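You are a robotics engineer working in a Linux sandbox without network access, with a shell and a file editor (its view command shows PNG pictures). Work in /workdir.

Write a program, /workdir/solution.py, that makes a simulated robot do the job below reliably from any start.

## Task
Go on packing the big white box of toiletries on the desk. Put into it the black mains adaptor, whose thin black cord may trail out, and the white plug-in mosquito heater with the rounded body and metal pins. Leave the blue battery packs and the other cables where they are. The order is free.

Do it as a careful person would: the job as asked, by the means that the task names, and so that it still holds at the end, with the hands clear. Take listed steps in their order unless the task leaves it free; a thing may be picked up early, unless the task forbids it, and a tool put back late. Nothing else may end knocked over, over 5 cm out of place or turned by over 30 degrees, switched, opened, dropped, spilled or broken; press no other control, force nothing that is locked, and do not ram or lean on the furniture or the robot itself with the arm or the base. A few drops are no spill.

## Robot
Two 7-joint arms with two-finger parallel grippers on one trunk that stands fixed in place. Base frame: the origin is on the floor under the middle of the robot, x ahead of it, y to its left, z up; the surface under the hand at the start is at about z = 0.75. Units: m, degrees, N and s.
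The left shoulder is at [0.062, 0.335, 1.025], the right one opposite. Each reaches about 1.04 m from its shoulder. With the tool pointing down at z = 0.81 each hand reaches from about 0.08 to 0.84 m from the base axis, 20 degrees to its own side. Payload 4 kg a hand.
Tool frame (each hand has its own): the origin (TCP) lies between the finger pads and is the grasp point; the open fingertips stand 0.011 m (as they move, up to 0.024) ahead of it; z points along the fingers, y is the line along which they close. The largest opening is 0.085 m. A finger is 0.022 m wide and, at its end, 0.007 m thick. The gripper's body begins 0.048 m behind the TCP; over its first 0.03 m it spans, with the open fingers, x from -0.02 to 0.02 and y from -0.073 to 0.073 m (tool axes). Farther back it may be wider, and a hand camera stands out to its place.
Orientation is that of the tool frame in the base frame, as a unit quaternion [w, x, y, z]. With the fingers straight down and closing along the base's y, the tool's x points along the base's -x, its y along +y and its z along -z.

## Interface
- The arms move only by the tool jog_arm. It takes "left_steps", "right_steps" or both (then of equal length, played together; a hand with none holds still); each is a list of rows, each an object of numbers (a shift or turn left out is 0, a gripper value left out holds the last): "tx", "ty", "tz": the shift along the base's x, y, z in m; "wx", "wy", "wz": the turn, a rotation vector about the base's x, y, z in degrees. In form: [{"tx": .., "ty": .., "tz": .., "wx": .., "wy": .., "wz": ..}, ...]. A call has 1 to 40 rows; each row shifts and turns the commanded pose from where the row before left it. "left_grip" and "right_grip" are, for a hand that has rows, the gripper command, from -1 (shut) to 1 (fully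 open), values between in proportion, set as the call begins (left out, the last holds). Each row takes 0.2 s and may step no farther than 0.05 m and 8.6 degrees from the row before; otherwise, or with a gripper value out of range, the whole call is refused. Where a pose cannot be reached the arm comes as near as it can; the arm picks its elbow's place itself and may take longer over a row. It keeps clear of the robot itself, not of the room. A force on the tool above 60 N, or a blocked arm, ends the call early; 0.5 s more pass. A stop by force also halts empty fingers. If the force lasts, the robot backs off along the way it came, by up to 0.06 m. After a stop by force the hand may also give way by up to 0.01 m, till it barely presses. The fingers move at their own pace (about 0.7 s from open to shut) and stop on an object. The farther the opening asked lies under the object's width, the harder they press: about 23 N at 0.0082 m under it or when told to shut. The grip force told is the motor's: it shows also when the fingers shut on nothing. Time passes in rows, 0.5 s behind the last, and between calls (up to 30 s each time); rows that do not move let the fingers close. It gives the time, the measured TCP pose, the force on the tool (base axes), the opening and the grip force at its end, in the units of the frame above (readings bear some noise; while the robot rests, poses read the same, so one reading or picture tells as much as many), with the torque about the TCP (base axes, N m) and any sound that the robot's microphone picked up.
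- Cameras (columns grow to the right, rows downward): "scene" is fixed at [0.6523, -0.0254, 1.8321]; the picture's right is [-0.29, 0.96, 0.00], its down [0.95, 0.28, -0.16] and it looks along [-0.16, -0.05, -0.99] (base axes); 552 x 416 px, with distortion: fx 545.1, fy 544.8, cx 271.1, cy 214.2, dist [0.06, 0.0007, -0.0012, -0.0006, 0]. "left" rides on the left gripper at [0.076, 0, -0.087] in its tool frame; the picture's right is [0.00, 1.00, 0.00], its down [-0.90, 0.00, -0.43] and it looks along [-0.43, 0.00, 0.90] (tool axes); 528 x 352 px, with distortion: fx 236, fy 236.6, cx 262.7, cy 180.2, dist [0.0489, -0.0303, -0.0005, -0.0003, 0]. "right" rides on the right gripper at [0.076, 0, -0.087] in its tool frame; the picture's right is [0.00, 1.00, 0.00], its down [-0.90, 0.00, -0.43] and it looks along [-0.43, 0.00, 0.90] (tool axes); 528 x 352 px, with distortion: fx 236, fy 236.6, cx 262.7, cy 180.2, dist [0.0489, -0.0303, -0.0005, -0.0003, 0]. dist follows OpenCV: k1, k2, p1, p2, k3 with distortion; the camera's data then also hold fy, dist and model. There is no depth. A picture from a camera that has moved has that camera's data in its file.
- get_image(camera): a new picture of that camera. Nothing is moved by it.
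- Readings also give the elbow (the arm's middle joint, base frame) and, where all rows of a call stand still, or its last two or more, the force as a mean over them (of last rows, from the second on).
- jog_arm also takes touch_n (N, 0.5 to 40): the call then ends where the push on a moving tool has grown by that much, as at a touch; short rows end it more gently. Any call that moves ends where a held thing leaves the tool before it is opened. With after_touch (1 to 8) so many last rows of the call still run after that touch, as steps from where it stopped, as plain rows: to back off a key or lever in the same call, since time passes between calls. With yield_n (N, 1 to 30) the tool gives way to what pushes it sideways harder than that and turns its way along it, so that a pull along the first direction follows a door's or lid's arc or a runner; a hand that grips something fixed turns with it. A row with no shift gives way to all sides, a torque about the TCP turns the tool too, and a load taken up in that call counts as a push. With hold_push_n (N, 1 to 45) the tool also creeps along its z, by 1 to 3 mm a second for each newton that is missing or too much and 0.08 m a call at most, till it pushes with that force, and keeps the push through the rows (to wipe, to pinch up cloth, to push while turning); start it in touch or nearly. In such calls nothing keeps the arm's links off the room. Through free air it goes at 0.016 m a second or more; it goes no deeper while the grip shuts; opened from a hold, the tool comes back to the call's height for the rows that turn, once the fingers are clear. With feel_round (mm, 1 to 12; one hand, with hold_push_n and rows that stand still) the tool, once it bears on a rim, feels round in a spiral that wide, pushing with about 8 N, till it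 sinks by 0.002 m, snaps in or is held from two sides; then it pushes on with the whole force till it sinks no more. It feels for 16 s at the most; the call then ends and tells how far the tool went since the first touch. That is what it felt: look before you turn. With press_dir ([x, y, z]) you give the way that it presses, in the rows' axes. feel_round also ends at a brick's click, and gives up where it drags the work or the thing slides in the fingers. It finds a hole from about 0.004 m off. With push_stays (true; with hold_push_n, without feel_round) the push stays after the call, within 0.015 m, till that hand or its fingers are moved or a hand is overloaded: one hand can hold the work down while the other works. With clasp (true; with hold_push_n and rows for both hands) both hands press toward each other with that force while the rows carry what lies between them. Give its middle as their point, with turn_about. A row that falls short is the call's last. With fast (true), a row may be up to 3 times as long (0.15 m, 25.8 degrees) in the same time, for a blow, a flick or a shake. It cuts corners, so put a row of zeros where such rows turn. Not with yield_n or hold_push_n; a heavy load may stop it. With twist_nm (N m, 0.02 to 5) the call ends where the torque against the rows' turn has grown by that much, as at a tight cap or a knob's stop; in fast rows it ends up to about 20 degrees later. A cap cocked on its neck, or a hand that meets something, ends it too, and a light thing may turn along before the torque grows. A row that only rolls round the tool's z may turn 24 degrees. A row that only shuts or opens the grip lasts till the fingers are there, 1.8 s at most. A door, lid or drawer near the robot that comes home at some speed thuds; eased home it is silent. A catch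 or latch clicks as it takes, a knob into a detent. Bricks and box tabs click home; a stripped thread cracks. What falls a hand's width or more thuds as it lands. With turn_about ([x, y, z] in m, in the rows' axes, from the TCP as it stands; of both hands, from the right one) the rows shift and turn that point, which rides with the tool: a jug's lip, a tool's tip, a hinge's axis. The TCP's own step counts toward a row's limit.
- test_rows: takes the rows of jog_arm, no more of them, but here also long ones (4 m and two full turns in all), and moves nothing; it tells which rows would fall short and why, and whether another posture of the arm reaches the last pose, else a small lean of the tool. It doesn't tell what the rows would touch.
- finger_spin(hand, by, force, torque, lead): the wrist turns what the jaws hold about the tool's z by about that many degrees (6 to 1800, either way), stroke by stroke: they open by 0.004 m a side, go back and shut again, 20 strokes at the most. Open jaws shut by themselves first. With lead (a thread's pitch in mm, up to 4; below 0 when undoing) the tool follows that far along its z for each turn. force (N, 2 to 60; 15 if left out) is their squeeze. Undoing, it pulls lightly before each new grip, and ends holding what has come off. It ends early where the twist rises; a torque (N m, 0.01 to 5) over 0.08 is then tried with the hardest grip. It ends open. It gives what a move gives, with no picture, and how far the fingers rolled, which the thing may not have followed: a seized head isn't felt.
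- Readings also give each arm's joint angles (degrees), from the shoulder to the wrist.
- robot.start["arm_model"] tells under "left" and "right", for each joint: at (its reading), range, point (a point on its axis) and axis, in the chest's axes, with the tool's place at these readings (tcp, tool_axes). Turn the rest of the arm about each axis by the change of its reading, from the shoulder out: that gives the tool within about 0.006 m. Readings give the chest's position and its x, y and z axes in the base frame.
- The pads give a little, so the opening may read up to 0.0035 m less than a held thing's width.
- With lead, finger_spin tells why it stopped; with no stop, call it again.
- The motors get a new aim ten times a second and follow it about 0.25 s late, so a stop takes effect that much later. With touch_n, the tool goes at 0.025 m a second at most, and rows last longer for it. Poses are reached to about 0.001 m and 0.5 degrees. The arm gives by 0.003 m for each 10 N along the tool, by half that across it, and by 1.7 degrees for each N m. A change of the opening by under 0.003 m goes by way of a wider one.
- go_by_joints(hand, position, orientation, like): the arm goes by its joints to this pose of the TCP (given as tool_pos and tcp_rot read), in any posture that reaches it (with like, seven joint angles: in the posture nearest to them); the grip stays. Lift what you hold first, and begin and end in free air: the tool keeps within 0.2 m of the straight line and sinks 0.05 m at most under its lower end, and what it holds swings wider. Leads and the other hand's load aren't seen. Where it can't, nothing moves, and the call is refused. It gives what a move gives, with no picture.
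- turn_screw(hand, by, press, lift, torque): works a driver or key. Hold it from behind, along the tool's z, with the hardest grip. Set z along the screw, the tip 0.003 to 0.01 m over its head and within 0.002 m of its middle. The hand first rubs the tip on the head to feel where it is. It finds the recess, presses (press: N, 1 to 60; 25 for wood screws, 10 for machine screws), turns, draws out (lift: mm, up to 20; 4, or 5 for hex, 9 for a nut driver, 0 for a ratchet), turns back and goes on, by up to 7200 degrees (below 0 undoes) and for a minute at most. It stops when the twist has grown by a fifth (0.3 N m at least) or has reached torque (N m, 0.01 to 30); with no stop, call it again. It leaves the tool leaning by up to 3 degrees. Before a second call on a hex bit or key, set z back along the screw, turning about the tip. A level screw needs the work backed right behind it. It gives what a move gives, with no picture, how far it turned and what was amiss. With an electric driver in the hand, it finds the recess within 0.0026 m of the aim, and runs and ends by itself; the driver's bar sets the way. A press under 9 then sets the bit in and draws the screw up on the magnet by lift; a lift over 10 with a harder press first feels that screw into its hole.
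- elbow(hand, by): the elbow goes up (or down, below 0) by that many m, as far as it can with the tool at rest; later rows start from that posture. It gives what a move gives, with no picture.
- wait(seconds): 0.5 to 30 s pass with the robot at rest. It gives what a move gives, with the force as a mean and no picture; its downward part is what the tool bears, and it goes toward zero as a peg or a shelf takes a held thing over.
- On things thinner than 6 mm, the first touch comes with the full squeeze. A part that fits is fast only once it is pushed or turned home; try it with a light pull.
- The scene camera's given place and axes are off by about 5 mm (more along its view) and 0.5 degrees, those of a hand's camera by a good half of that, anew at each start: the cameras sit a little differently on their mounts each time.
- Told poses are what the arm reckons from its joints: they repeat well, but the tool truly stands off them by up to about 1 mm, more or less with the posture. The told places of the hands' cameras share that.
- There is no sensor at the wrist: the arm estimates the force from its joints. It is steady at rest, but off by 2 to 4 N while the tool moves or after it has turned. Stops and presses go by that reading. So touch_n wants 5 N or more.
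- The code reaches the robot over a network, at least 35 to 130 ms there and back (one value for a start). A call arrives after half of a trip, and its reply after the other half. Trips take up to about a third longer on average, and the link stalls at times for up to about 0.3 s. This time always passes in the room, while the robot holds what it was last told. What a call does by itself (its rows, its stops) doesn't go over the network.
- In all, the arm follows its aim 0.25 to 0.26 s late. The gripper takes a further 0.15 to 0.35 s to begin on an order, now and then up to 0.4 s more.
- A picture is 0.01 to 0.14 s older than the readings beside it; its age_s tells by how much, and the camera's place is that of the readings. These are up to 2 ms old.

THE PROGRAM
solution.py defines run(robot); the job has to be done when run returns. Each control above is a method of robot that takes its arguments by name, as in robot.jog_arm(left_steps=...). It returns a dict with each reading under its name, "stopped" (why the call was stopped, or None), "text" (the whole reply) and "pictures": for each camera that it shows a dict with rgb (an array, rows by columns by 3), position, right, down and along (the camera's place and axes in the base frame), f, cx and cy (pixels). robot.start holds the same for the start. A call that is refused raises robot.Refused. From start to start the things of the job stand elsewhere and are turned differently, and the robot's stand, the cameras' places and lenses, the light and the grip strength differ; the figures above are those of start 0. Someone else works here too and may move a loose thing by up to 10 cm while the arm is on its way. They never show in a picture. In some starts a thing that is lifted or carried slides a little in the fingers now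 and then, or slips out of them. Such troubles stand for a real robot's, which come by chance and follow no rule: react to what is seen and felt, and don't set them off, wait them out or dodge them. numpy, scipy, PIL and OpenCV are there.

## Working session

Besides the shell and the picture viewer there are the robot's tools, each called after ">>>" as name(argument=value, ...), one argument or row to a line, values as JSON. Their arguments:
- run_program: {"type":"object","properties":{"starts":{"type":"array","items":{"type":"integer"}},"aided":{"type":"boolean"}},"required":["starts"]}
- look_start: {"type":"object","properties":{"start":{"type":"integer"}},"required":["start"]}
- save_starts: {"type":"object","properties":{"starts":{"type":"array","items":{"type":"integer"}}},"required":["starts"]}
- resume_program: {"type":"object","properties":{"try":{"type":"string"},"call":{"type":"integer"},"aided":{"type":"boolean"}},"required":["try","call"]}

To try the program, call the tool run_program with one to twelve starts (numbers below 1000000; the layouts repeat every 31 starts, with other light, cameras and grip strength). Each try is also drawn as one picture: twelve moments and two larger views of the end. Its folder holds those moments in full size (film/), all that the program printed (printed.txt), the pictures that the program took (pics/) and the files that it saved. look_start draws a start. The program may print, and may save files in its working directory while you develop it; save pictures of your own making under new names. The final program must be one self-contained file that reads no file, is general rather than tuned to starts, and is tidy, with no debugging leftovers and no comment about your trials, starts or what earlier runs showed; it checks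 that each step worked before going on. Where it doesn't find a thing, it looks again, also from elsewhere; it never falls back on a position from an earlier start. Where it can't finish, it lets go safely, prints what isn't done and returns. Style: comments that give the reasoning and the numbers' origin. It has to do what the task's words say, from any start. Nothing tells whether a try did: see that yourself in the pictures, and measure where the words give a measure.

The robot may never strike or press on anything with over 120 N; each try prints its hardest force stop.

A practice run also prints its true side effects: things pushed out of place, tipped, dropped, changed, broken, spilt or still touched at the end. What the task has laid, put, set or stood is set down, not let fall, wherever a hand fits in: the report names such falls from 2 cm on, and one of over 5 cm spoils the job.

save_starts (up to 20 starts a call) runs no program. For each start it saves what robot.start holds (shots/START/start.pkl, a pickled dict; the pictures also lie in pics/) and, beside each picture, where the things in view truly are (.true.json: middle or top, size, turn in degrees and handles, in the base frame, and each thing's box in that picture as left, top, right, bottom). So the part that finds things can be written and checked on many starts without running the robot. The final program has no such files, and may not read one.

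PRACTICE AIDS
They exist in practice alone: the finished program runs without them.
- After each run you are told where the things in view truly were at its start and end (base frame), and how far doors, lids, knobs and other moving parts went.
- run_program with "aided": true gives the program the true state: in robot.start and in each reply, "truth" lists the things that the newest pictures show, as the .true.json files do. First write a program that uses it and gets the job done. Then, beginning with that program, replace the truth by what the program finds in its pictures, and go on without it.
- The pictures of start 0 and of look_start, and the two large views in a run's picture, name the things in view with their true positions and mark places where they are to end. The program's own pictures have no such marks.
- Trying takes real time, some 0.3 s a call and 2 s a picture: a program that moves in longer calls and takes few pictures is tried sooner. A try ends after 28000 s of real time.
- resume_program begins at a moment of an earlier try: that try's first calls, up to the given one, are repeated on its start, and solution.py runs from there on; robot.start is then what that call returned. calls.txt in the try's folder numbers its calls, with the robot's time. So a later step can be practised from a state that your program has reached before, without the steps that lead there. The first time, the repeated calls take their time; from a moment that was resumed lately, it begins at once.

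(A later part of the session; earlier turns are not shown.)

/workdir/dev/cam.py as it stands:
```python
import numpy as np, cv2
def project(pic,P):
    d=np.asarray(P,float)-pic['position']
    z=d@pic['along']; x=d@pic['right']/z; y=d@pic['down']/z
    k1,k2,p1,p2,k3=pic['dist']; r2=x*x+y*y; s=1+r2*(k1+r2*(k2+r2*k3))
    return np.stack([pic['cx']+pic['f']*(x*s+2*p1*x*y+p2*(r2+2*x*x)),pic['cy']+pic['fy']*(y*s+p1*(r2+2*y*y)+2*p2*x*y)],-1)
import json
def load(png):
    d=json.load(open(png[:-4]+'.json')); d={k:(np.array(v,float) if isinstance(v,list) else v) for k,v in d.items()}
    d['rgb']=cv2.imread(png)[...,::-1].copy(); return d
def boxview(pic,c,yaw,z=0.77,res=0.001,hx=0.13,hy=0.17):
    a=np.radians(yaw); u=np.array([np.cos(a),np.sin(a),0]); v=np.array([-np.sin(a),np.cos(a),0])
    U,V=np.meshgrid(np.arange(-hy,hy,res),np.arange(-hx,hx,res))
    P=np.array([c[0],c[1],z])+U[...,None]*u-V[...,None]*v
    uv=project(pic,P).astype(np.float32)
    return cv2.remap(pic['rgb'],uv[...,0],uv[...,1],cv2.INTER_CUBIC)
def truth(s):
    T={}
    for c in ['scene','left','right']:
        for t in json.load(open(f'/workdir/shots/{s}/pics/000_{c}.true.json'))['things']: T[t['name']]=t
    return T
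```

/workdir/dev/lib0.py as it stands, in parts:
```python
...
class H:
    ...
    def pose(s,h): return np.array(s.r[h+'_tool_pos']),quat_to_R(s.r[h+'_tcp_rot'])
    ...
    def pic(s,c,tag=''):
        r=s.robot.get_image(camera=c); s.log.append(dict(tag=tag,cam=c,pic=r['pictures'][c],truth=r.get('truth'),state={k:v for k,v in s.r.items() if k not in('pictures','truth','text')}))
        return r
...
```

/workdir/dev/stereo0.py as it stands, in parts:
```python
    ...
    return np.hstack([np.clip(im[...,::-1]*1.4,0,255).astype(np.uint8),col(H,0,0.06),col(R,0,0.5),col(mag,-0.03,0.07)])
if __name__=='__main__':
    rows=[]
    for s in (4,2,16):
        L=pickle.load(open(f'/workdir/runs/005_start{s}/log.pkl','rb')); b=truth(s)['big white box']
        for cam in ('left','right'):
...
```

View /workdir/dev/a.png

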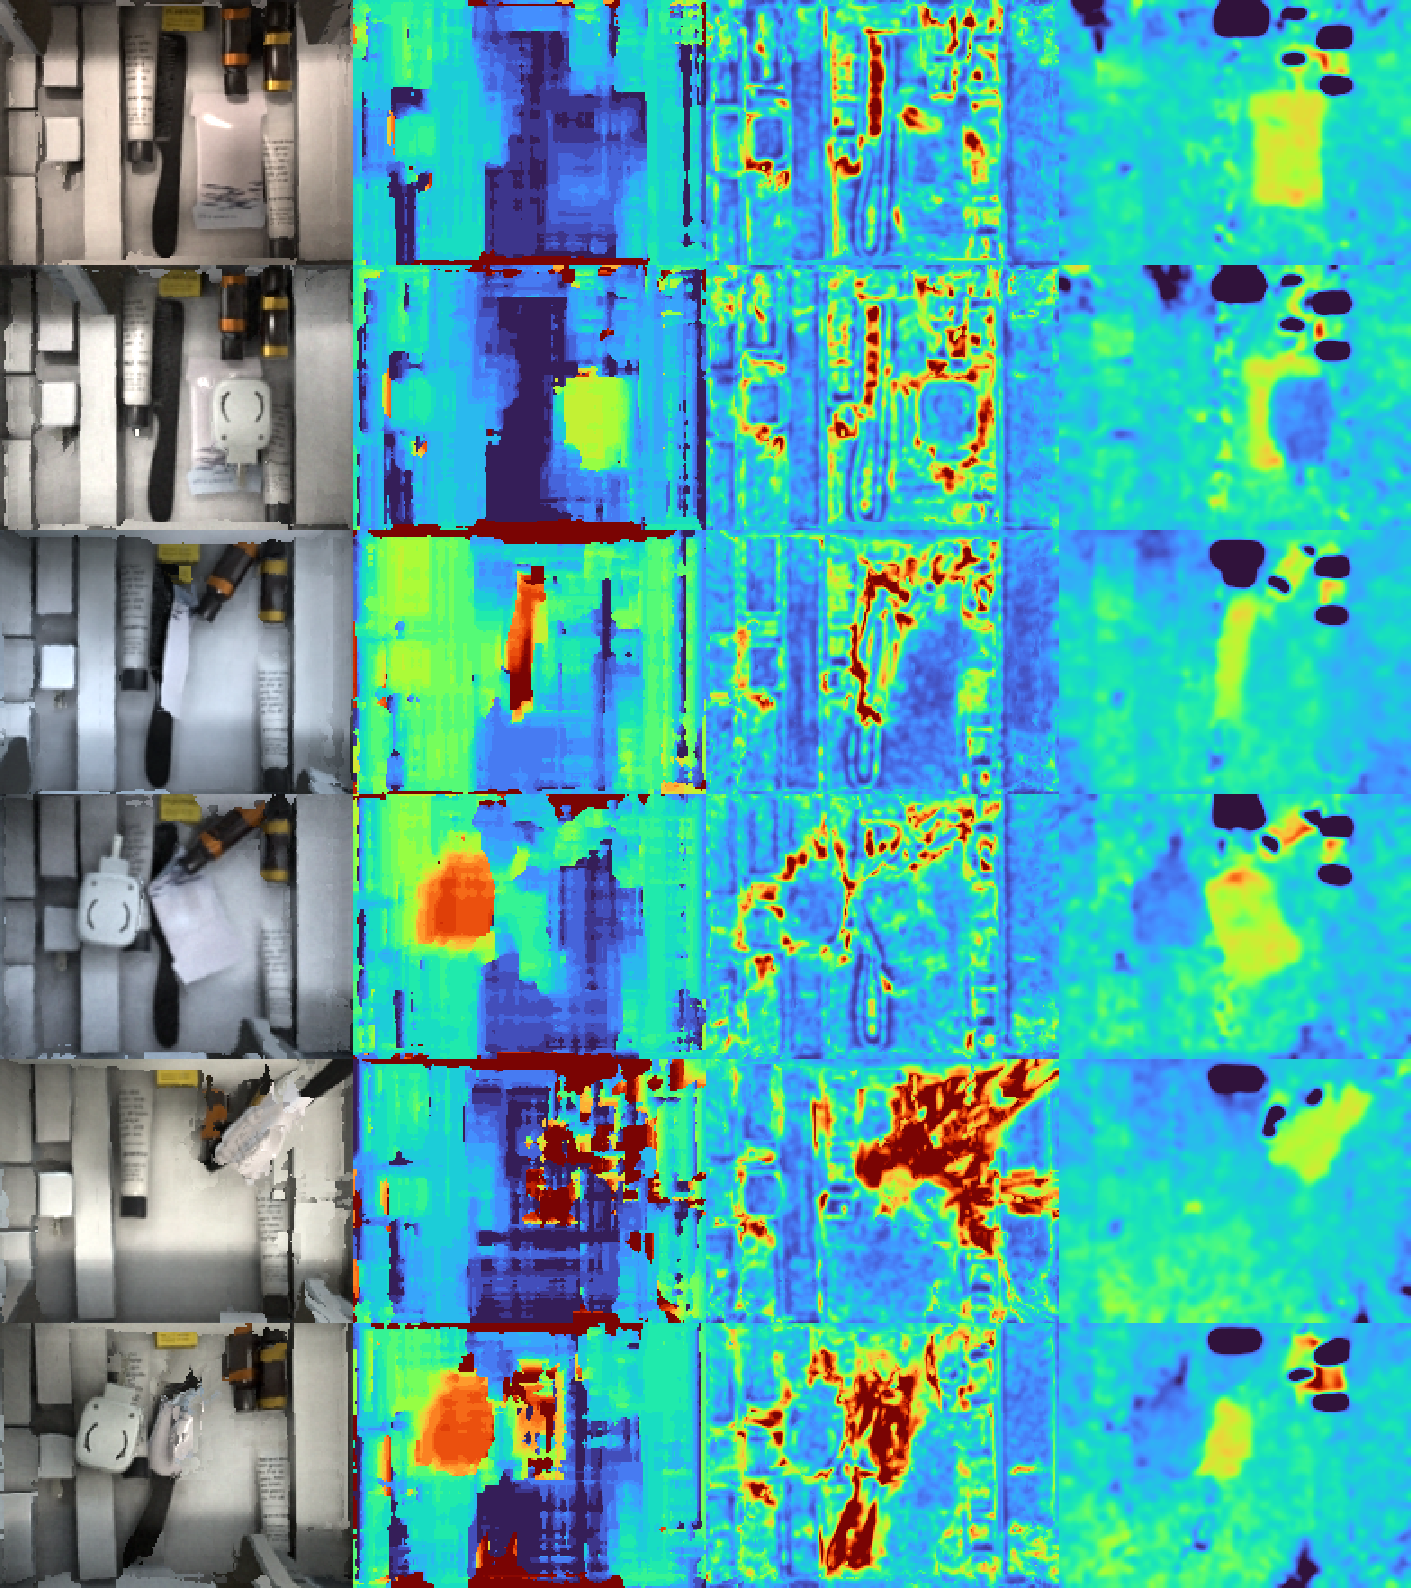

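```bash
cd /workdir; cat > dev/t1.py <<'E'
import sys,pickle; sys.path.insert(0,'dev')
from cam import *
ims=[]
L=pickle.load(open('runs/005_start4/log.pkl','rb'))
for i,z in ((5,0.778),(7,0.778),(22,0.780),(24,0.780)):
    e=L[i]; T={t['name']:t for t in e['truth']}; t=T['white plug-in mosquito heater' if i<10 else 'black mains adaptor']
    im=boxview(e['pic'],t['centre'],90 if i<10 else 29,z=z,res=0.00025,hx=0.05,hy=0.06); im=(255*(im/255.)**0.6).astype(np.uint8)
    for k in range(0,480,40): cv2.line(im,(k,0),(k,400),(0,255,255) if k!=240 else (255,0,0),1)
    for k in range(0,400,40): cv2.line(im,(0,k),(480,k),(0,255,255) if k!=200 else (255,0,0),1)
    ims.append(im)
cv2.imwrite('dev/a.png',np.hstack(ims)[...,::-1])
for s in list(range(30))+list(range(31,40)):
    T=truth(s); o=[]
    for c in ('scene','left','right'):
        p=load(f'shots/{s}/pics/000_{c}.png'); f=cv2.GaussianBlur(p['rgb'].astype(np.float32),(0,0),1)
        yel=np.log((f[...,0]+f[...,1])/2+10)-np.log(f[...,2]+10); g=f.mean(-1)
        def at(P,m):
            uv=project(p,P).astype(int).reshape(-1,2); uv=uv[(uv[:,0]>=0)&(uv[:,1]>=0)&(uv[:,0]<g.shape[1])&(uv[:,1]<g.shape[0])]
            return m[uv[:,1],uv[:,0]] if len(uv) else np.array([np.nan])
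        h=np.array(T['white plug-in mosquito heater']['centre'])+[0,0.012,0.01]; a=np.array(T['black mains adaptor']['centre'])+[0.005,0,0.01]
        D=np.array([[x,y,0.75] for x in np.arange(-0.14,-0.05,0.005) for y in np.arange(-0.35,0.1,0.005)])+[h[0],h[1],0]
        w=at(D,yel); w=w[(at(D,g)>50)] if len(w)>1 else w
        o.append('wood %.2f lo %.2f g%3.0f | H %5.2f %3.0f | A %5.2f %3.0f'%(np.median(w),np.percentile(w,1),np.median(at(D,g)),at(h,yel)[0],at(h,g)[0],at(a,yel)[0],at(a,g)[0]))
    if s%2==0: print(s,' || '.join(o))
E
python3 dev/t1.py
```

```text
0 wood 0.52 lo 0.23 g115 | H  0.01 173 | A -0.01  51 || wood 0.70 lo 0.60 g 94 | H -0.01 163 | A -0.09  27 || wood 0.71 lo 0.62 g108 | H -0.01 186 | A -0.12  32
2 wood 0.55 lo 0.25 g 91 | H -0.07 160 | A -0.13  31 || wood 0.56 lo 0.43 g 81 | H -0.07 146 | A -0.14  32 || wood 0.63 lo 0.51 g 91 | H -0.06 163 | A -0.13  39
4 wood 0.56 lo 0.24 g108 | H  0.04 176 | A  0.02  50 || wood 0.80 lo 0.60 g 92 | H  0.11 161 | A  0.04  35 || wood 0.78 lo 0.67 g100 | H  0.04 185 | A -0.07  29
6 wood 0.52 lo 0.10 g129 | H -0.02 212 | A -0.05  49 || wood 0.56 lo 0.45 g119 | H -0.05 203 | A -0.09  43 || wood 0.68 lo 0.54 g114 | H -0.04 205 | A -0.11  38
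8 wood 0.38 lo 0.19 g120 | H -0.02 180 | A  0.05  44 || wood 0.55 lo 0.37 g103 | H -0.07 179 | A -0.10  46 || wood 0.72 lo 0.61 g 98 | H -0.01 179 | A -0.05  36
10 wood 0.35 lo 0.18 g134 | H  0.00 188 | A -0.03  50 || wood 0.65 lo 0.55 g106 | H -0.00 181 | A -0.18  41 || wood 0.66 lo 0.53 g106 | H -0.03 187 | A -0.17  36
12 wood 0.56 lo 0.37 g 93 | H  0.00 169 | A  0.08  41 || wood 0.68 lo 0.43 g 73 | H  0.01 137 | A -0.13  21 || wood 0.74 lo 0.62 g 81 | H  0.02 158 | A -0.13  24
14 wood 0.42 lo 0.24 g104 | H -0.04 132 | A -0.09  41 || wood 0.60 lo 0.46 g 91 | H  0.01 148 | A  0.36  83 || wood 0.72 lo 0.61 g 84 | H  0.04 141 | A -0.07  45
16 wood 0.49 lo 0.26 g129 | H  0.09 189 | A  0.07  61 || wood 0.72 lo 0.55 g116 | H  0.07 197 | A  0.00  46 || wood 0.80 lo 0.66 g 89 | H  0.07 159 | A -0.06  30
18 wood 0.69 lo 0.25 g 91 | H  0.09 158 | A  0.08  50 || wood 0.68 lo 0.58 g 89 | H  0.00 165 | A  0.01  31 || wood 0.76 lo 0.64 g 82 | H  0.03 160 | A -0.06  23
20 wood 0.60 lo -0.05 g122 | H -0.05 227 | A  0.05  39 || wood 0.64 lo 0.40 g125 | H -0.02 227 | A -0.05  44 || wood 0.70 lo 0.61 g105 | H -0.02 196 | A -0.08  28
22 wood 0.43 lo 0.22 g 95 | H -0.06 150 | A -0.03  26 || wood 0.68 lo 0.57 g 81 | H -0.00 145 | A -0.05  25 || wood 0.67 lo 0.58 g 89 | H -0.05 161 | A -0.15  25
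24 wood 0.35 lo 0.18 g132 | H -0.05 196 | A -0.06  39 || wood 0.64 lo 0.46 g106 | H -0.03 189 | A -0.16  34 || wood 0.65 lo 0.54 g106 | H -0.06 198 | A -0.15  33
26 wood 0.55 lo 0.22 g 85 | H -0.05 147 | A -0.06  28 || wood 0.60 lo 0.33 g102 | H -0.03 181 | A -0.10  45 || wood 0.70 lo 0.59 g101 | H -0.01 186 | A -0.11  33
28 wood 0.45 lo 0.25 g105 | H  0.03 180 | A  0.03  36 || wood 0.70 lo 0.50 g 97 | H  0.01 193 | A -0.08  25 || wood 0.78 lo 0.70 g 75 | H  0.03 151 | A -0.09  13
32 wood 0.54 lo 0.25 g 98 | H  0.05 153 | A  0.04  31 || wood 0.68 lo 0.56 g 92 | H  0.00 142 | A -0.06  31 || wood 0.70 lo 0.58 g 87 | H -0.03 153 | A -0.10  29
34 wood 0.41 lo 0.11 g100 | H -0.07 160 | A -0.09  48 || wood 0.61 lo 0.44 g 82 | H -0.05 150 | A -0.12  31 || wood 0.70 lo 0.57 g 77 | H -0.02 144 | A -0.11  22
36 wood 0.75 lo 0.55 g 88 | H  0.11 150 | A  0.01  25 || wood 0.72 lo 0.59 g 83 | H  0.06 145 | A -0.07  28 || wood 0.84 lo 0.72 g 88 | H  0.10 156 | A -0.03  24
38 wood 0.44 lo 0.07 g119 | H -0.06 193 | A -0.06  71 || wood 0.61 lo 0.45 g110 | H -0.04 194 | A -0.12  41 || wood 0.64 lo 0.52 g113 | H -0.07 209 | A -0.16  39
```

View /workdir/dev/a.png

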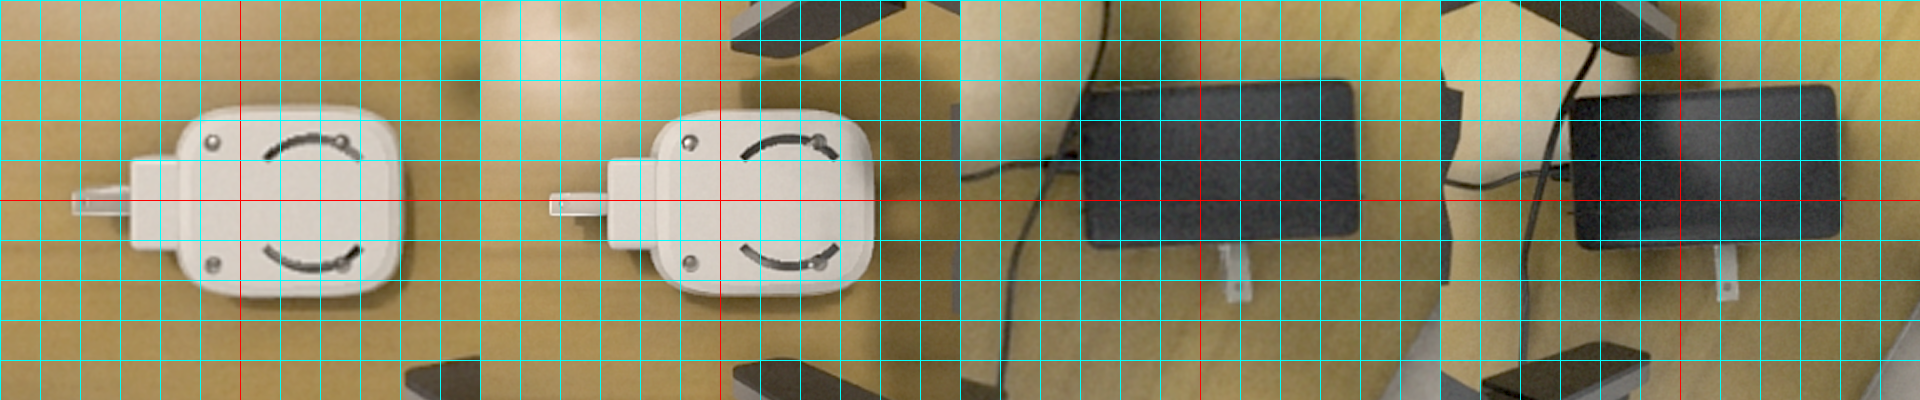

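```bash
cd /workdir; mkdir -p src; cat > src/1_head.py <<'E'
"""Pack the mosquito heater and the mains adaptor into the big white box.

For each of the two: map what already lies in the box, look closely at the thing, choose a
grip and a resting place that suit each other, carry it over, lower it until it touches,
let go, and look that it lies there. Lengths are in m, angles in degrees, base frame.
"""
from collections import namedtuple
from itertools import product

import cv2
import numpy as np
from scipy.spatial.transform import Rotation

# ---------------------------------------------------------------- the room and the robot

DESK_Z = 0.75                              # from the task
BOX_HALF = np.array([0.1515, 0.114])       # the box measures 0.303 x 0.228 x 0.125 outside
WALL = 0.003                               # thickness of its card, walls and floor
RIM_Z = DESK_Z + 0.125
FLOOR_Z = DESK_Z + WALL
OUTLINE_Z = DESK_Z + 0.02                  # both things are some 0.03 high, with rounded edges
WORK_CENTRE, WORK_HALF = (0.62, 0.0), (0.40, 0.55)   # as much of the desk as the arms can serve

SIDE = {"left": 1, "right": -1}
FULL_OPENING = 0.085
CAMERA = np.array([0.076, 0.0, -0.087])    # the hand's camera in the tool frame
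CAMERA_TILT = 25.0                         # so at this pitch of the hand it looks straight down
WRIST = 0.31                               # from the TCP back to the wrist's middle (arm model)
REACH = (0.30, 0.72)                       # shoulder to wrist; folded it is 0.25, stretched 0.735

# A way in which a thing can lie. Its frame: origin under the middle of the body, x along it
# toward the tail (the heater's neck, the adaptor's cord). Parts are (x from, x to, half width).
#   body    what the cameras match, the part to be gripped first
#   extras  thin parts that need room as well
#   grip_x  where along x the pads go
#   doubt   taken off the match, so that a rare way of lying has to be seen more clearly
Lie = namedtuple("Lie", "body extras height grip_x doubt")
Kind = namedtuple("Kind", "name dark lies")

HEATER = Kind("mosquito heater", False, (
    Lie([(-0.030, 0.030, 0.025), (0.030, 0.042, 0.012)], [(0.042, 0.058, 0.004)], 0.028, 0.0, 0.0),
    Lie([(-0.030, 0.030, 0.015), (0.030, 0.042, 0.012)], [(0.042, 0.058, 0.008)], 0.051, 0.0, 0.1),
))
# The adaptor's pins stand out of a long side, 0.005 from the middle toward the head. A finger
# is 0.022 wide, so the pads go 0.017 toward the cord: clear of the pins, still on the body.
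ADAPTOR = Kind("mains adaptor", True, (
    Lie([(-0.0365, 0.0365, 0.021)], [(-0.009, -0.001, 0.038), (0.0365, 0.050, 0.003)], 0.030, 0.017, 0.0),
    Lie([(-0.0375, 0.0375, 0.016)], [(0.0365, 0.050, 0.003)], 0.060, 0.0, 0.05),
    Lie([(-0.025, 0.025, 0.018)], [], 0.075, 0.0, 0.15),
))

Thing = namedtuple("Thing", "kind lie xy yaw score")
Box = namedtuple("Box", "xy yaw score")    # yaw: the direction of the long side


def turn2(yaw):
    c, s = np.cos(np.radians(yaw)), np.sin(np.radians(yaw))
    return np.array([[c, -s], [s, c]])


def at_height(xy, z):
    xy = np.asarray(xy, float)
    return np.concatenate([xy, np.broadcast_to(z, xy.shape[:-1])[..., None]], -1)


def grid(half, step):
    """Points of a rectangle round the origin; rows run along x, columns along y."""
    nx, ny = (int(round(h / step)) for h in half)
    return np.stack(np.mgrid[-nx:nx + 1, -ny:ny + 1], -1) * step


def into(frame, xy):
    """Base coordinates to those of a box or a thing."""
    return (np.asarray(xy) - frame.xy) @ turn2(frame.yaw)


def out_of(frame, xy):
    return frame.xy + np.asarray(xy) @ turn2(frame.yaw).T


def box_distance(box, xy):
    """Distance from the outside of the box's walls, below zero within."""
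    over = np.abs(into(box, xy)) - BOX_HALF
    return np.linalg.norm(np.maximum(over, 0), axis=-1) + np.minimum(over.max(-1), 0)


def wrap(angle, period=360.0):
    return (angle + period / 2) % period - period / 2


def tool_axes(yaw, pitch):
    """The tool's axes as columns. At (0, 0) it points down, the camera toward the robot.
    The pitch turns it about the closing line and lifts the camera's side."""
    return Rotation.from_euler("ZY", [yaw, pitch], degrees=True).as_matrix() @ np.diag([-1.0, 1.0, -1.0])


def tip_ahead(opening):
    """The fingertips swing forward as they close, from 0.011 to 0.024 ahead of the TCP."""
    return 0.024 - 0.013 * (opening / FULL_OPENING) ** 2.5


def hand_blocks(opening):
    """The hand as blocks ((x range), (y range), (z range)) in the tool frame, from its
    outline in side views."""
    pad, tip = opening / 2, tip_ahead(opening)
    knuckle, link = pad + 0.034, 0.062 + 0.15 * opening
    blocks = [((-0.020, 0.020), (-0.042, 0.042), (-0.100, -0.052)),      # palm
              ((-0.038, 0.038), (-0.038, 0.038), (-0.220, -0.098)),      # wrist
              ((-0.055, -0.032), (-0.017, 0.017), (-0.123, -0.082))]     # block on its back
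    for s in (-1, 1):
        blocks += [((-0.011, 0.011), (s * pad, s * (pad + 0.007)), (tip - 0.040, tip)),
                   ((-0.011, 0.011), (s * pad, s * (pad + 0.014)), (tip - 0.040, tip - 0.007)),
                   ((-0.020, 0.020), (s * max(pad - 0.012, 0), s * knuckle), (tip - 0.066, tip - 0.040)),
                   ((-0.020, 0.020), (s * 0.010, s * max(knuckle, link)), (tip - 0.106, tip - 0.066))]
    return blocks


CAMERA_BLOCKS = [((0.038, 0.070), (-0.008, 0.008), (-0.128, -0.100)),    # bracket
                 ((0.064, 0.086), (-0.016, 0.016), (-0.117, -0.083)),    # camera
                 ((0.086, 0.099), (-0.016, 0.016), (-0.117, -0.095)),
                 ((0.035, 0.077), (-0.047, 0.047), (-0.172, -0.136))]    # the arm's own sensor head


def block_points(blocks, step):
    """Points on the blocks' faces."""
    found = []
    for block in blocks:
        axes = [np.linspace(a, b, int(abs(b - a) / step) + 2) for a, b in block]
        points = np.stack(np.meshgrid(*axes, indexing="ij"), -1)
        face = np.ones(points.shape[:3], bool)
        face[1:-1, 1:-1, 1:-1] = False
        found.append(points[face])
    return np.concatenate(found)


def tool_pose(readings, hand):
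    w, x, y, z = readings[hand + "_tcp_rot"]
    return np.array(readings[hand + "_tool_pos"], float), Rotation.from_quat([x, y, z, w]).as_matrix()


E
cat > src/2_see.py <<'E'
# ---------------------------------------------------------------- seeing

def ramp(value, zero, one):
    return np.clip((value - zero) / (one - zero), 0, 1)


def blur(image, sigma):
    return cv2.GaussianBlur(image.astype(np.float32), (0, 0), sigma)


class View:
    """A picture, what its colours mean, and which of its pixels the robot does not cover."""

    def __init__(self, camera, picture, readings):
        self.picture = picture
        self.eye = np.array(picture["position"], float)
        self.axes = np.array([picture["right"], picture["down"], picture["along"]], float).T
        self.free = np.ones(picture["rgb"].shape[:2], np.uint8)
        for hand in SIDE:
            self.cover_arm(readings, hand, own=hand == camera)

        # Ratios of the channels do not depend on shadows; the 10 keeps the grain of dark
        # pixels down. The wood has a yellowness of 0.5 to 0.85 and, in the lamp's sheen,
        # still 0.2; white and black things have the camera's colour cast, within 0.1 of zero.
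        red, green, blue = np.moveaxis(np.log(blur(picture["rgb"], 0.7) + 10), -1, 0)
        self.light = np.log(picture["rgb"].astype(np.float32).mean(-1) + 10)
        self.lilac = (red + blue) / 2 - green
        yellow = (red + green) / 2 - blue
        free = self.free > 0
        wooden = free & (yellow > 0.35)
        self.wood_light = np.median(self.light[wooden if wooden.any() else free])
        white = free & (np.abs(yellow) < 0.18) & (self.light > self.wood_light)
        self.yellow = yellow - (np.median(yellow[white]) if white.sum() > 100 else 0.0)
        self.wood = ramp(self.yellow, 0.10, 0.30)

    def pixels(self, points, distort=True):
        """Where points appear; far outside the picture for those beside or behind the camera."""
        p = self.picture
        local = (points - self.eye) @ self.axes
        depth = np.maximum(local[..., 2], 0.004)
        x, y = local[..., 0] / depth, local[..., 1] / depth
        if distort:
            k1, k2, p1, p2, k3 = p.get("dist", np.zeros(5))
            r2 = np.minimum(x * x + y * y, 2.0)    # the lens model holds only within the picture
            gain = 1 + r2 * (k1 + r2 * (k2 + r2 * k3))
            x, y = (x * gain + 2 * p1 * x * y + p2 * (r2 + 2 * x * x),
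                    y * gain + 2 * p2 * x * y + p1 * (r2 + 2 * y * y))
        pixels = np.stack([p["cx"] + p["f"] * x, p["cy"] + p.get("fy", p["f"]) * y], -1)
        return np.clip(pixels, -20000, 20000).astype(np.float32)

    def cover(self, points):
        """Take the outline of a convex body out of the picture."""
        if ((points - self.eye) @ self.axes[:, 2]).min() > 0:
            outline = cv2.convexHull(np.round(self.pixels(points, distort=False)).astype(np.int32))
            cv2.fillConvexPoly(self.free, outline, 0)
            cv2.polylines(self.free, [outline], True, 0, 9)

    def cover_arm(self, readings, hand, own):
        position, axes = tool_pose(readings, hand)
        blocks = hand_blocks(readings[hand + "_width"]) + ([] if own else CAMERA_BLOCKS)
        for block in blocks:
            self.cover(position + np.array(list(product(*block))) @ axes.T)
        if not own:
            joints = [position - 0.2 * axes[:, 2], position - WRIST * axes[:, 2],
                      np.array(readings[hand + "_elbow"], float)]
            ball = 0.062 * np.vstack([np.eye(3), -np.eye(3), 0.58 * np.array(list(product((-1, 1), repeat=3)))])
            for a, b in zip(joints, joints[1:]):
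                self.cover(np.vstack([a + ball, b + ball]))

    def read(self, points, *images):
        """Whether the points (a 2-D array of them) are in sight, and the images' values there."""
        where = self.pixels(points)
        seen = cv2.remap(self.free, where, None, cv2.INTER_NEAREST) > 0
        return (seen,) + tuple(cv2.remap(i.astype(np.float32), where, None, cv2.INTER_LINEAR,
                                         borderMode=cv2.BORDER_REPLICATE) for i in images)

    def at_rim_height(self, points):
        """Where the lines of sight to the points pass the height of the box's rim."""
        share = (RIM_Z - points[..., 2:]) / (self.eye[2] - points[..., 2:])
        return (points + share * (self.eye - points))[..., :2]


def correlate(image, weights):
    return cv2.filter2D(image.astype(np.float32), -1, (weights / weights.sum()).astype(np.float32),
                        borderType=cv2.BORDER_REPLICATE)


def rim_evidence(view, poses):
    """For rows of (x, y, yaw, scale): how well the picture shows a rim there, 0 to 1. The rim
    is a thin line, lighter than the wall within, and mostly has wood outside of it."""
    half, along = BOX_HALF - WALL / 2, np.linspace(-0.95, 0.95, 20)
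    points, normals = [], []
    for normal in np.array([(1, 0), (-1, 0), (0, 1), (0, -1)]):
        points.append((normal + along[:, None] * normal[::-1]) * half)
        normals.append(np.tile(normal, (len(along), 1)))
    points, normals = np.concatenate(points), np.concatenate(normals)
    turns = np.moveaxis(turn2(poses[:, 2]), -1, 0).transpose(0, 2, 1)
    light, samples = blur(view.light, 0.6), []
    for offset in (-0.005, 0.0, 0.005):
        xy = poses[:, None, :2] + (points + offset * normals) @ turns * poses[:, 3, None, None]
        samples.append(view.read(at_height(xy, RIM_Z), light, view.wood))
    (seen_in, inner, wood_in), (_, on, wood_on), (seen_out, outer, wood_out) = samples
    line = ramp(on - np.maximum(inner, outer), -0.03, 0.25) * (1 - 0.5 * wood_on)
    evidence = 0.6 * line * (1 - wood_in) + 0.4 * np.maximum(wood_out - wood_in, 0)
    seen = seen_in & seen_out
    # With under a third of the rim in sight, the missing part counts against the pose.
    return (evidence * seen).sum(1) / np.maximum(seen.sum(1), len(points) / 3)


def fit_box(view, guess, within):
    """The box's pose near a guess, and by how much the camera is higher than it is told."""
    best = np.array([*guess.xy, guess.yaw, 1.0])
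    for reach, step, yaws, scales in ((within, 0.003, np.arange(-4.5, 5, 1.5), [0]),
                                      (0.004, 0.001, np.arange(-1.2, 1.3, 0.4), [-0.015, 0, 0.015]),
                                      (0.001, 0.0005, [-0.2, 0, 0.2], np.arange(-0.012, 0.013, 0.003))):
        shifts = np.array([(x, y, a, s) for x, y in grid((reach, reach), step).reshape(-1, 2)
                           for a in yaws for s in scales])
        poses = best + shifts
        scores = rim_evidence(view, poses)
        # Where the picture leaves a direction open, the pose stays with the guess.
        index = np.argmax(scores - 1.0 * np.linalg.norm(poses[:, :2] - guess.xy, axis=1))
        best = poses[index]
    return Box(best[:2], best[2], scores[index]), (view.eye[2] - RIM_Z) * (1 / best[3] - 1)


def search_box(view):
    """The best pose of the box anywhere on the desk."""
    step, fine = 0.006, 0.002
    xy = grid(np.add(WORK_HALF, 0.05), fine) + WORK_CENTRE
    seen, light, wood = view.read(at_height(xy, RIM_Z), blur(view.light, 0.6), view.wood)
    line = ramp(cv2.morphologyEx(light, cv2.MORPH_TOPHAT, np.ones((5, 5))), 0.03, 0.2) * seen
    line = cv2.dilate(line.astype(np.float32), np.ones((5, 5)))[1::3, 1::3]
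    wood, xy = blur(np.where(seen, wood, 0.5), 1)[1::3, 1::3], xy[1::3, 1::3]
    guesses = []
    for yaw in np.arange(0, 180, 4.0):
        distance = box_distance(Box(np.zeros(2), yaw, 0), grid((0.21, 0.21), step))
        score = (correlate(line, np.abs(distance) < 0.004) - correlate(wood, distance < 0)
                 + correlate(wood, (distance > 0.003) & (distance < 0.02)))
        index = np.unravel_index(np.argmax(score), score.shape)
        guesses.append(Box(xy[index], yaw, score[index]))
    return fit_box(view, max(guesses, key=lambda b: b.score), 0.021)[0]


def part_distance(parts, xy, corner=0.004):
    """Distance from the union of rounded rectangles (x from, x to, half width)."""
    distances = []
    for x0, x1, half in parts:
        over = np.abs(xy - [(x0 + x1) / 2, 0]) - [(x1 - x0) / 2 - corner, half - corner]
        distances.append(np.linalg.norm(np.maximum(over, 0), axis=-1) + np.minimum(over.max(-1), 0) - corner)
    return np.min(distances, axis=0)


def likeness(view, kind, box, xy):
    """At points of the desk: how much the picture looks like the thing, and like anything but wood."""
    points = at_height(xy, OUTLINE_Z)
    seen, light, wood, yellow, lilac = view.read(points, view.light, view.wood, view.yellow, blur(view.lilac, 2))
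    if box is not None:    # what is in or behind the box does not count
        passing = view.at_rim_height(points)
        for share in np.linspace(-0.2, 1, 13):
            seen &= box_distance(box, xy + share * (passing - xy)) > 0.003
    # The adaptor has about a third of the wood's brightness, the heater even in shadow as much
    # as the wood. Neither is blue (the battery packs), and the heater is not lilac (the pouch).
    dark = ramp(light - view.wood_light, -0.10, -0.40)
    like = (1 - wood) * (dark if kind.dark else (1 - dark) * ramp(lilac, 0.06, 0.03)) * ramp(yellow, -0.55, -0.35)
    other = np.maximum(like, 0.5 * (1 - wood))
    return np.where(seen, like, 0.3), np.where(seen, other, 0.3)


def match_thing(view, kind, box, centre, half, step, yaws, lies):
    """Slide the thing's outline over the desk: it has to be filled, with wood all round it."""
    margin = 0.06
    xy = grid(np.add(half, margin), step) + centre
    like, other = likeness(view, kind, box, xy)
    around, edge = grid((margin, margin), step), int(round(margin / step))
    best = None
    for lie, yaw in product(lies, yaws):
        distance = part_distance(lie.body, around @ turn2(yaw), 0.004 if kind.dark else 0.011)
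        score = (correlate(like, ramp(distance, 0, -step) * np.where(distance > -0.007, 1, 0.5))
                 - correlate(other, ramp(distance, 0, step) * ramp(distance, 0.009, 0.007)) - lie.doubt)
        score = score[edge:-edge, edge:-edge]
        index = np.unravel_index(np.argmax(score), score.shape)
        if best is None or score[index] > best.score:
            best = Thing(kind, lie, xy[edge:-edge, edge:-edge][index], yaw, float(score[index]))
    return best


def find_thing(view, kind, box, centre=WORK_CENTRE, half=WORK_HALF):
    """The best match for the thing within a rectangle of the desk."""
    period = 180 if kind.dark else 360    # the adaptor's outline is alike at both ends
    rough = match_thing(view, kind, box, centre, half, 0.003, np.arange(0, period, 15.0), kind.lies)
    yaws = rough.yaw + np.concatenate([np.arange(-12, 13, 2.0) + flip for flip in range(0, period, 180)])
    thing = match_thing(view, kind, box, rough.xy, (0.014, 0.014), 0.001, yaws, kind.lies)
    if kind.dark:    # the tail is the end at which the cord's dark sleeve comes out
        sleeve = grid((0.004, 0.006), 0.001) + [thing.lie.body[0][1] + 0.007, 0]
        ends = [likeness(view, kind, box, out_of(thing, s * sleeve))[0].max(1).mean() for s in (1, -1)]
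        if ends[1] > ends[0]:
            thing = thing._replace(yaw=thing.yaw + 180)
    return thing._replace(yaw=wrap(thing.yaw))


E
cat > dev/tsee.py <<'E'
import sys,pickle,time,glob; sys.path.insert(0,'/workdir/dev')
from cam import truth
exec(''.join(open(f).read() for f in sorted(glob.glob('/workdir/src/[12]_*.py'))))
def tru(T):
    a=np.array(T['black mains adaptor']['centre'][:2]); h=np.array(T['white plug-in mosquito heater']['centre'][:2]); b=T['big white box']
    return a+[0.0025,0.009],h+[0,0.014],b
if __name__=='__main__':
  for s in list(range(30))+list(range(31,40)):
    d=pickle.load(open(f'/workdir/shots/{s}/start.pkl','rb')); a,h,b=tru(truth(s)); o=f'{s:2d}'
    t0=time.time()
    for c in sys.argv[1:]:
        v=View(c,d['pictures'][c],d); bx=search_box(v) if c=='scene' else Box(np.array(b['centre'][:2]),b['yaw'],0)
        if c=='scene': o+=' box %s %4.1f %.2f'%(np.round((bx.xy-b['centre'][:2])*1000).astype(int),wrap(bx.yaw-b['yaw'],180),bx.score)
        for k,p in((HEATER,h),(ADAPTOR,a)):
            t=find_thing(v,k,bx); o+=' | %s %s %4.0f L%d %.2f'%(k.name[1],np.round((t.xy-p)*1000).astype(int),t.yaw,k.lies.index(t.lie),t.score)
    print(o,'%.1fs'%(time.time()-t0))
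E
python3 dev/tsee.py scene
```

```text
 0 box [-8 -5]  0.1 0.98 | o [-6 -8]  -90 L0 0.87 | a [-7 -4] -150 L0 0.81 1.8s
 1 box [2 9]  0.1 0.95 | o [4 7]  -90 L0 0.88 | a [ 3 10] -148 L0 0.87 1.9s
 2 box [  0 -10]  0.6 0.66 | o [273 234] -159 L0 0.76 | a [ 0 -8] -148 L0 0.78 1.8s
 3 box [5 2]  0.3 0.95 | o [5 2]  -86 L0 0.54 | a [6 5] -148 L0 0.50 1.9s
 4 box [-4 -5] -0.4 0.89 | o [-1 -6]  -90 L0 0.88 | a [-5 -2] -150 L0 0.72 1.8s
 5 box [4 5]  0.2 0.84 | o [2 8]  -94 L0 0.65 | a [4 8] -148 L0 0.51 1.8s
 6 box [-9  2] -0.2 0.74 | o [-9  2]  -90 L0 0.88 | a [-10   2] -148 L0 0.87 1.8s
 7 box [9 0]  0.3 0.98 | o [7 0]  -90 L0 0.85 | a [6 0] -148 L0 0.86 1.9s
 8 box [-3  6]  0.3 0.97 | o [-6  5]  -90 L0 0.86 | a [-6  6] -148 L0 0.84 1.9s
 9 box [4 6]  0.7 0.88 | o [281 309] -159 L0 0.69 | a [231 575]  111 L0 0.48 2.0s
10 box [-3 -1]  0.5 0.96 | o [-4 -4]  -90 L0 0.68 | a [-1  2] -148 L0 0.66 2.0s
11 box [-4 -4]  0.5 0.88 | o [-5 -6]  -90 L0 0.87 | a [-6 -3] -148 L0 0.82 1.9s
12 box [-5  3]  0.1 0.76 | o [-5  5]  -90 L0 0.83 | a [-10   6] -148 L0 0.84 2.0s
13 box [-8 -8]  0.1 0.88 | o [-12  -7]  -90 L0 0.81 | a [-12  -7] -148 L0 0.69 2.0s
14 box [-8  3] -0.2 0.92 | o [-11   0]  -90 L0 0.79 | a [-10   2] -148 L0 0.82 1.9s
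15 box [-10  -1] -0.1 0.77 | o [-8 -3]  -90 L0 0.88 | a [-10   0] -146 L0 0.86 2.0s
16 box [5 0]  0.3 0.90 | o [3 0]  -88 L0 0.84 | a [1 0] -150 L0 0.66 2.0s
17 box [-1 -4]  0.1 0.88 | o [ 4 -8]  -90 L0 0.85 | a [0 0] -148 L0 0.76 1.9s
18 box [ -2 -10]  0.8 0.79 | o [ -4 -13]  -90 L0 0.77 | a [216 556]  103 L0 0.54 2.0s
19 box [ 7 -3] -0.3 0.75 | o [ 9 -4]  -90 L0 0.84 | a [6 0] -150 L0 0.84 2.0s
20 box [ 7 10] -0.1 0.61 | o [9 8]  -94 L0 0.67 | a [ 7 12] -148 L0 0.86 2.0s
21 box [-3  5] -0.7 0.82 | o [-2  9]  -90 L0 0.68 | a [-3 11] -146 L0 0.56 2.0s
22 box [-7  3]  0.4 0.77 | o [-9  1]  -90 L0 0.77 | a [-8  3] -148 L0 0.77 2.0s
23 box [ 1 -2]  0.0 0.92 | o [ 0 -3]  -88 L0 0.83 | a [220 569]  109 L0 0.55 2.0s
24 box [ -5 -12]  0.6 0.82 | o [ -8 -13]  -88 L0 0.81 | a [ -9 -14] -148 L0 0.85 2.1s
25 box [3 6]  0.2 0.80 | o [1 6]  -90 L0 0.79 | a [2 8] -148 L0 0.56 2.1s
26 box [-6 -1]  0.4 0.85 | o [-6 -1]  -88 L0 0.70 | a [-9  2] -148 L0 0.74 2.0s
27 box [ 8 10]  0.8 0.68 | o [ 6 12]  -86 L0 0.78 | a [ 6 12] -148 L0 0.88 2.1s
28 box [-1  2]  0.7 0.90 | o [ 1 -2]  -90 L0 0.86 | a [1 4] -148 L0 0.84 2.1s
29 box [-4  6] -0.1 0.81 | o [-3  4]  -90 L0 0.86 | a [-5  8] -148 L0 0.86 2.0s
31 box [ 3 -5] -0.4 0.65 | o [ 252 -678]   90 L0 0.49 | a [ 2 -5] -148 L0 0.61 1.8s
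32 box [3 7] -0.1 0.88 | o [2 6]  -90 L0 0.85 | a [0 7] -148 L0 0.81 1.8s
33 box [-3 -3]  0.4 0.79 | o [-5 -6]  -86 L0 0.82 | a [-6 -3] -148 L0 0.75 1.9s
34 box [ 1 -5]  0.5 0.89 | o [ 0 -7]  -88 L0 0.82 | a [ 0 -6] -148 L0 0.57 1.9s
35 box [-8 -6]  0.2 0.88 | o [-7 -8]  -90 L0 0.84 | a [-10  -4] -148 L0 0.81 1.9s
36 box [0 6]  0.6 0.77 | o [0 6]  -90 L0 0.88 | a [0 7] -148 L0 0.87 1.9s
37 box [-10 -11] -0.9 0.81 | o [-10 -11]  -90 L0 0.81 | a [-14  -8] -150 L0 0.82 1.9s
38 box [-2 -7]  0.9 0.87 | o [-4 -9]  -84 L0 0.69 | a [235 561]  109 L0 0.48 2.0s
39 box [ 4 -6]  0.1 0.72 | o [  6 -10]  -88 L0 0.81 | a [ 5 -4] -148 L0 0.87 1.9s
```

```bash
cd /workdir; cat > dev/t2.py <<'E'
exec(open('/workdir/dev/tsee.py').read().split("if __name__")[0])
rows=[]
for s in map(int,sys.argv[1:]):
    d=pickle.load(open(f'/workdir/shots/{s}/start.pkl','rb')); v=View('scene',d['pictures']['scene'],d); bx=search_box(v)
    xy=grid(WORK_HALF,0.0025)+WORK_CENTRE
    im=cv2.remap(v.picture['rgb'],v.pixels(at_height(xy,OUTLINE_Z)),None,1)[...,::-1]
    o=[im]
    for k in (HEATER,ADAPTOR):
        l,ot=likeness(v,k,bx,xy); o.append((np.dstack([l,l,ot])*255).astype(np.uint8))
    rows.append(np.hstack(o))
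cv2.imwrite('/workdir/dev/a.png',np.vstack(rows))
E
python3 dev/t2.py 2 3 9 31
```

```text
(no output)
```

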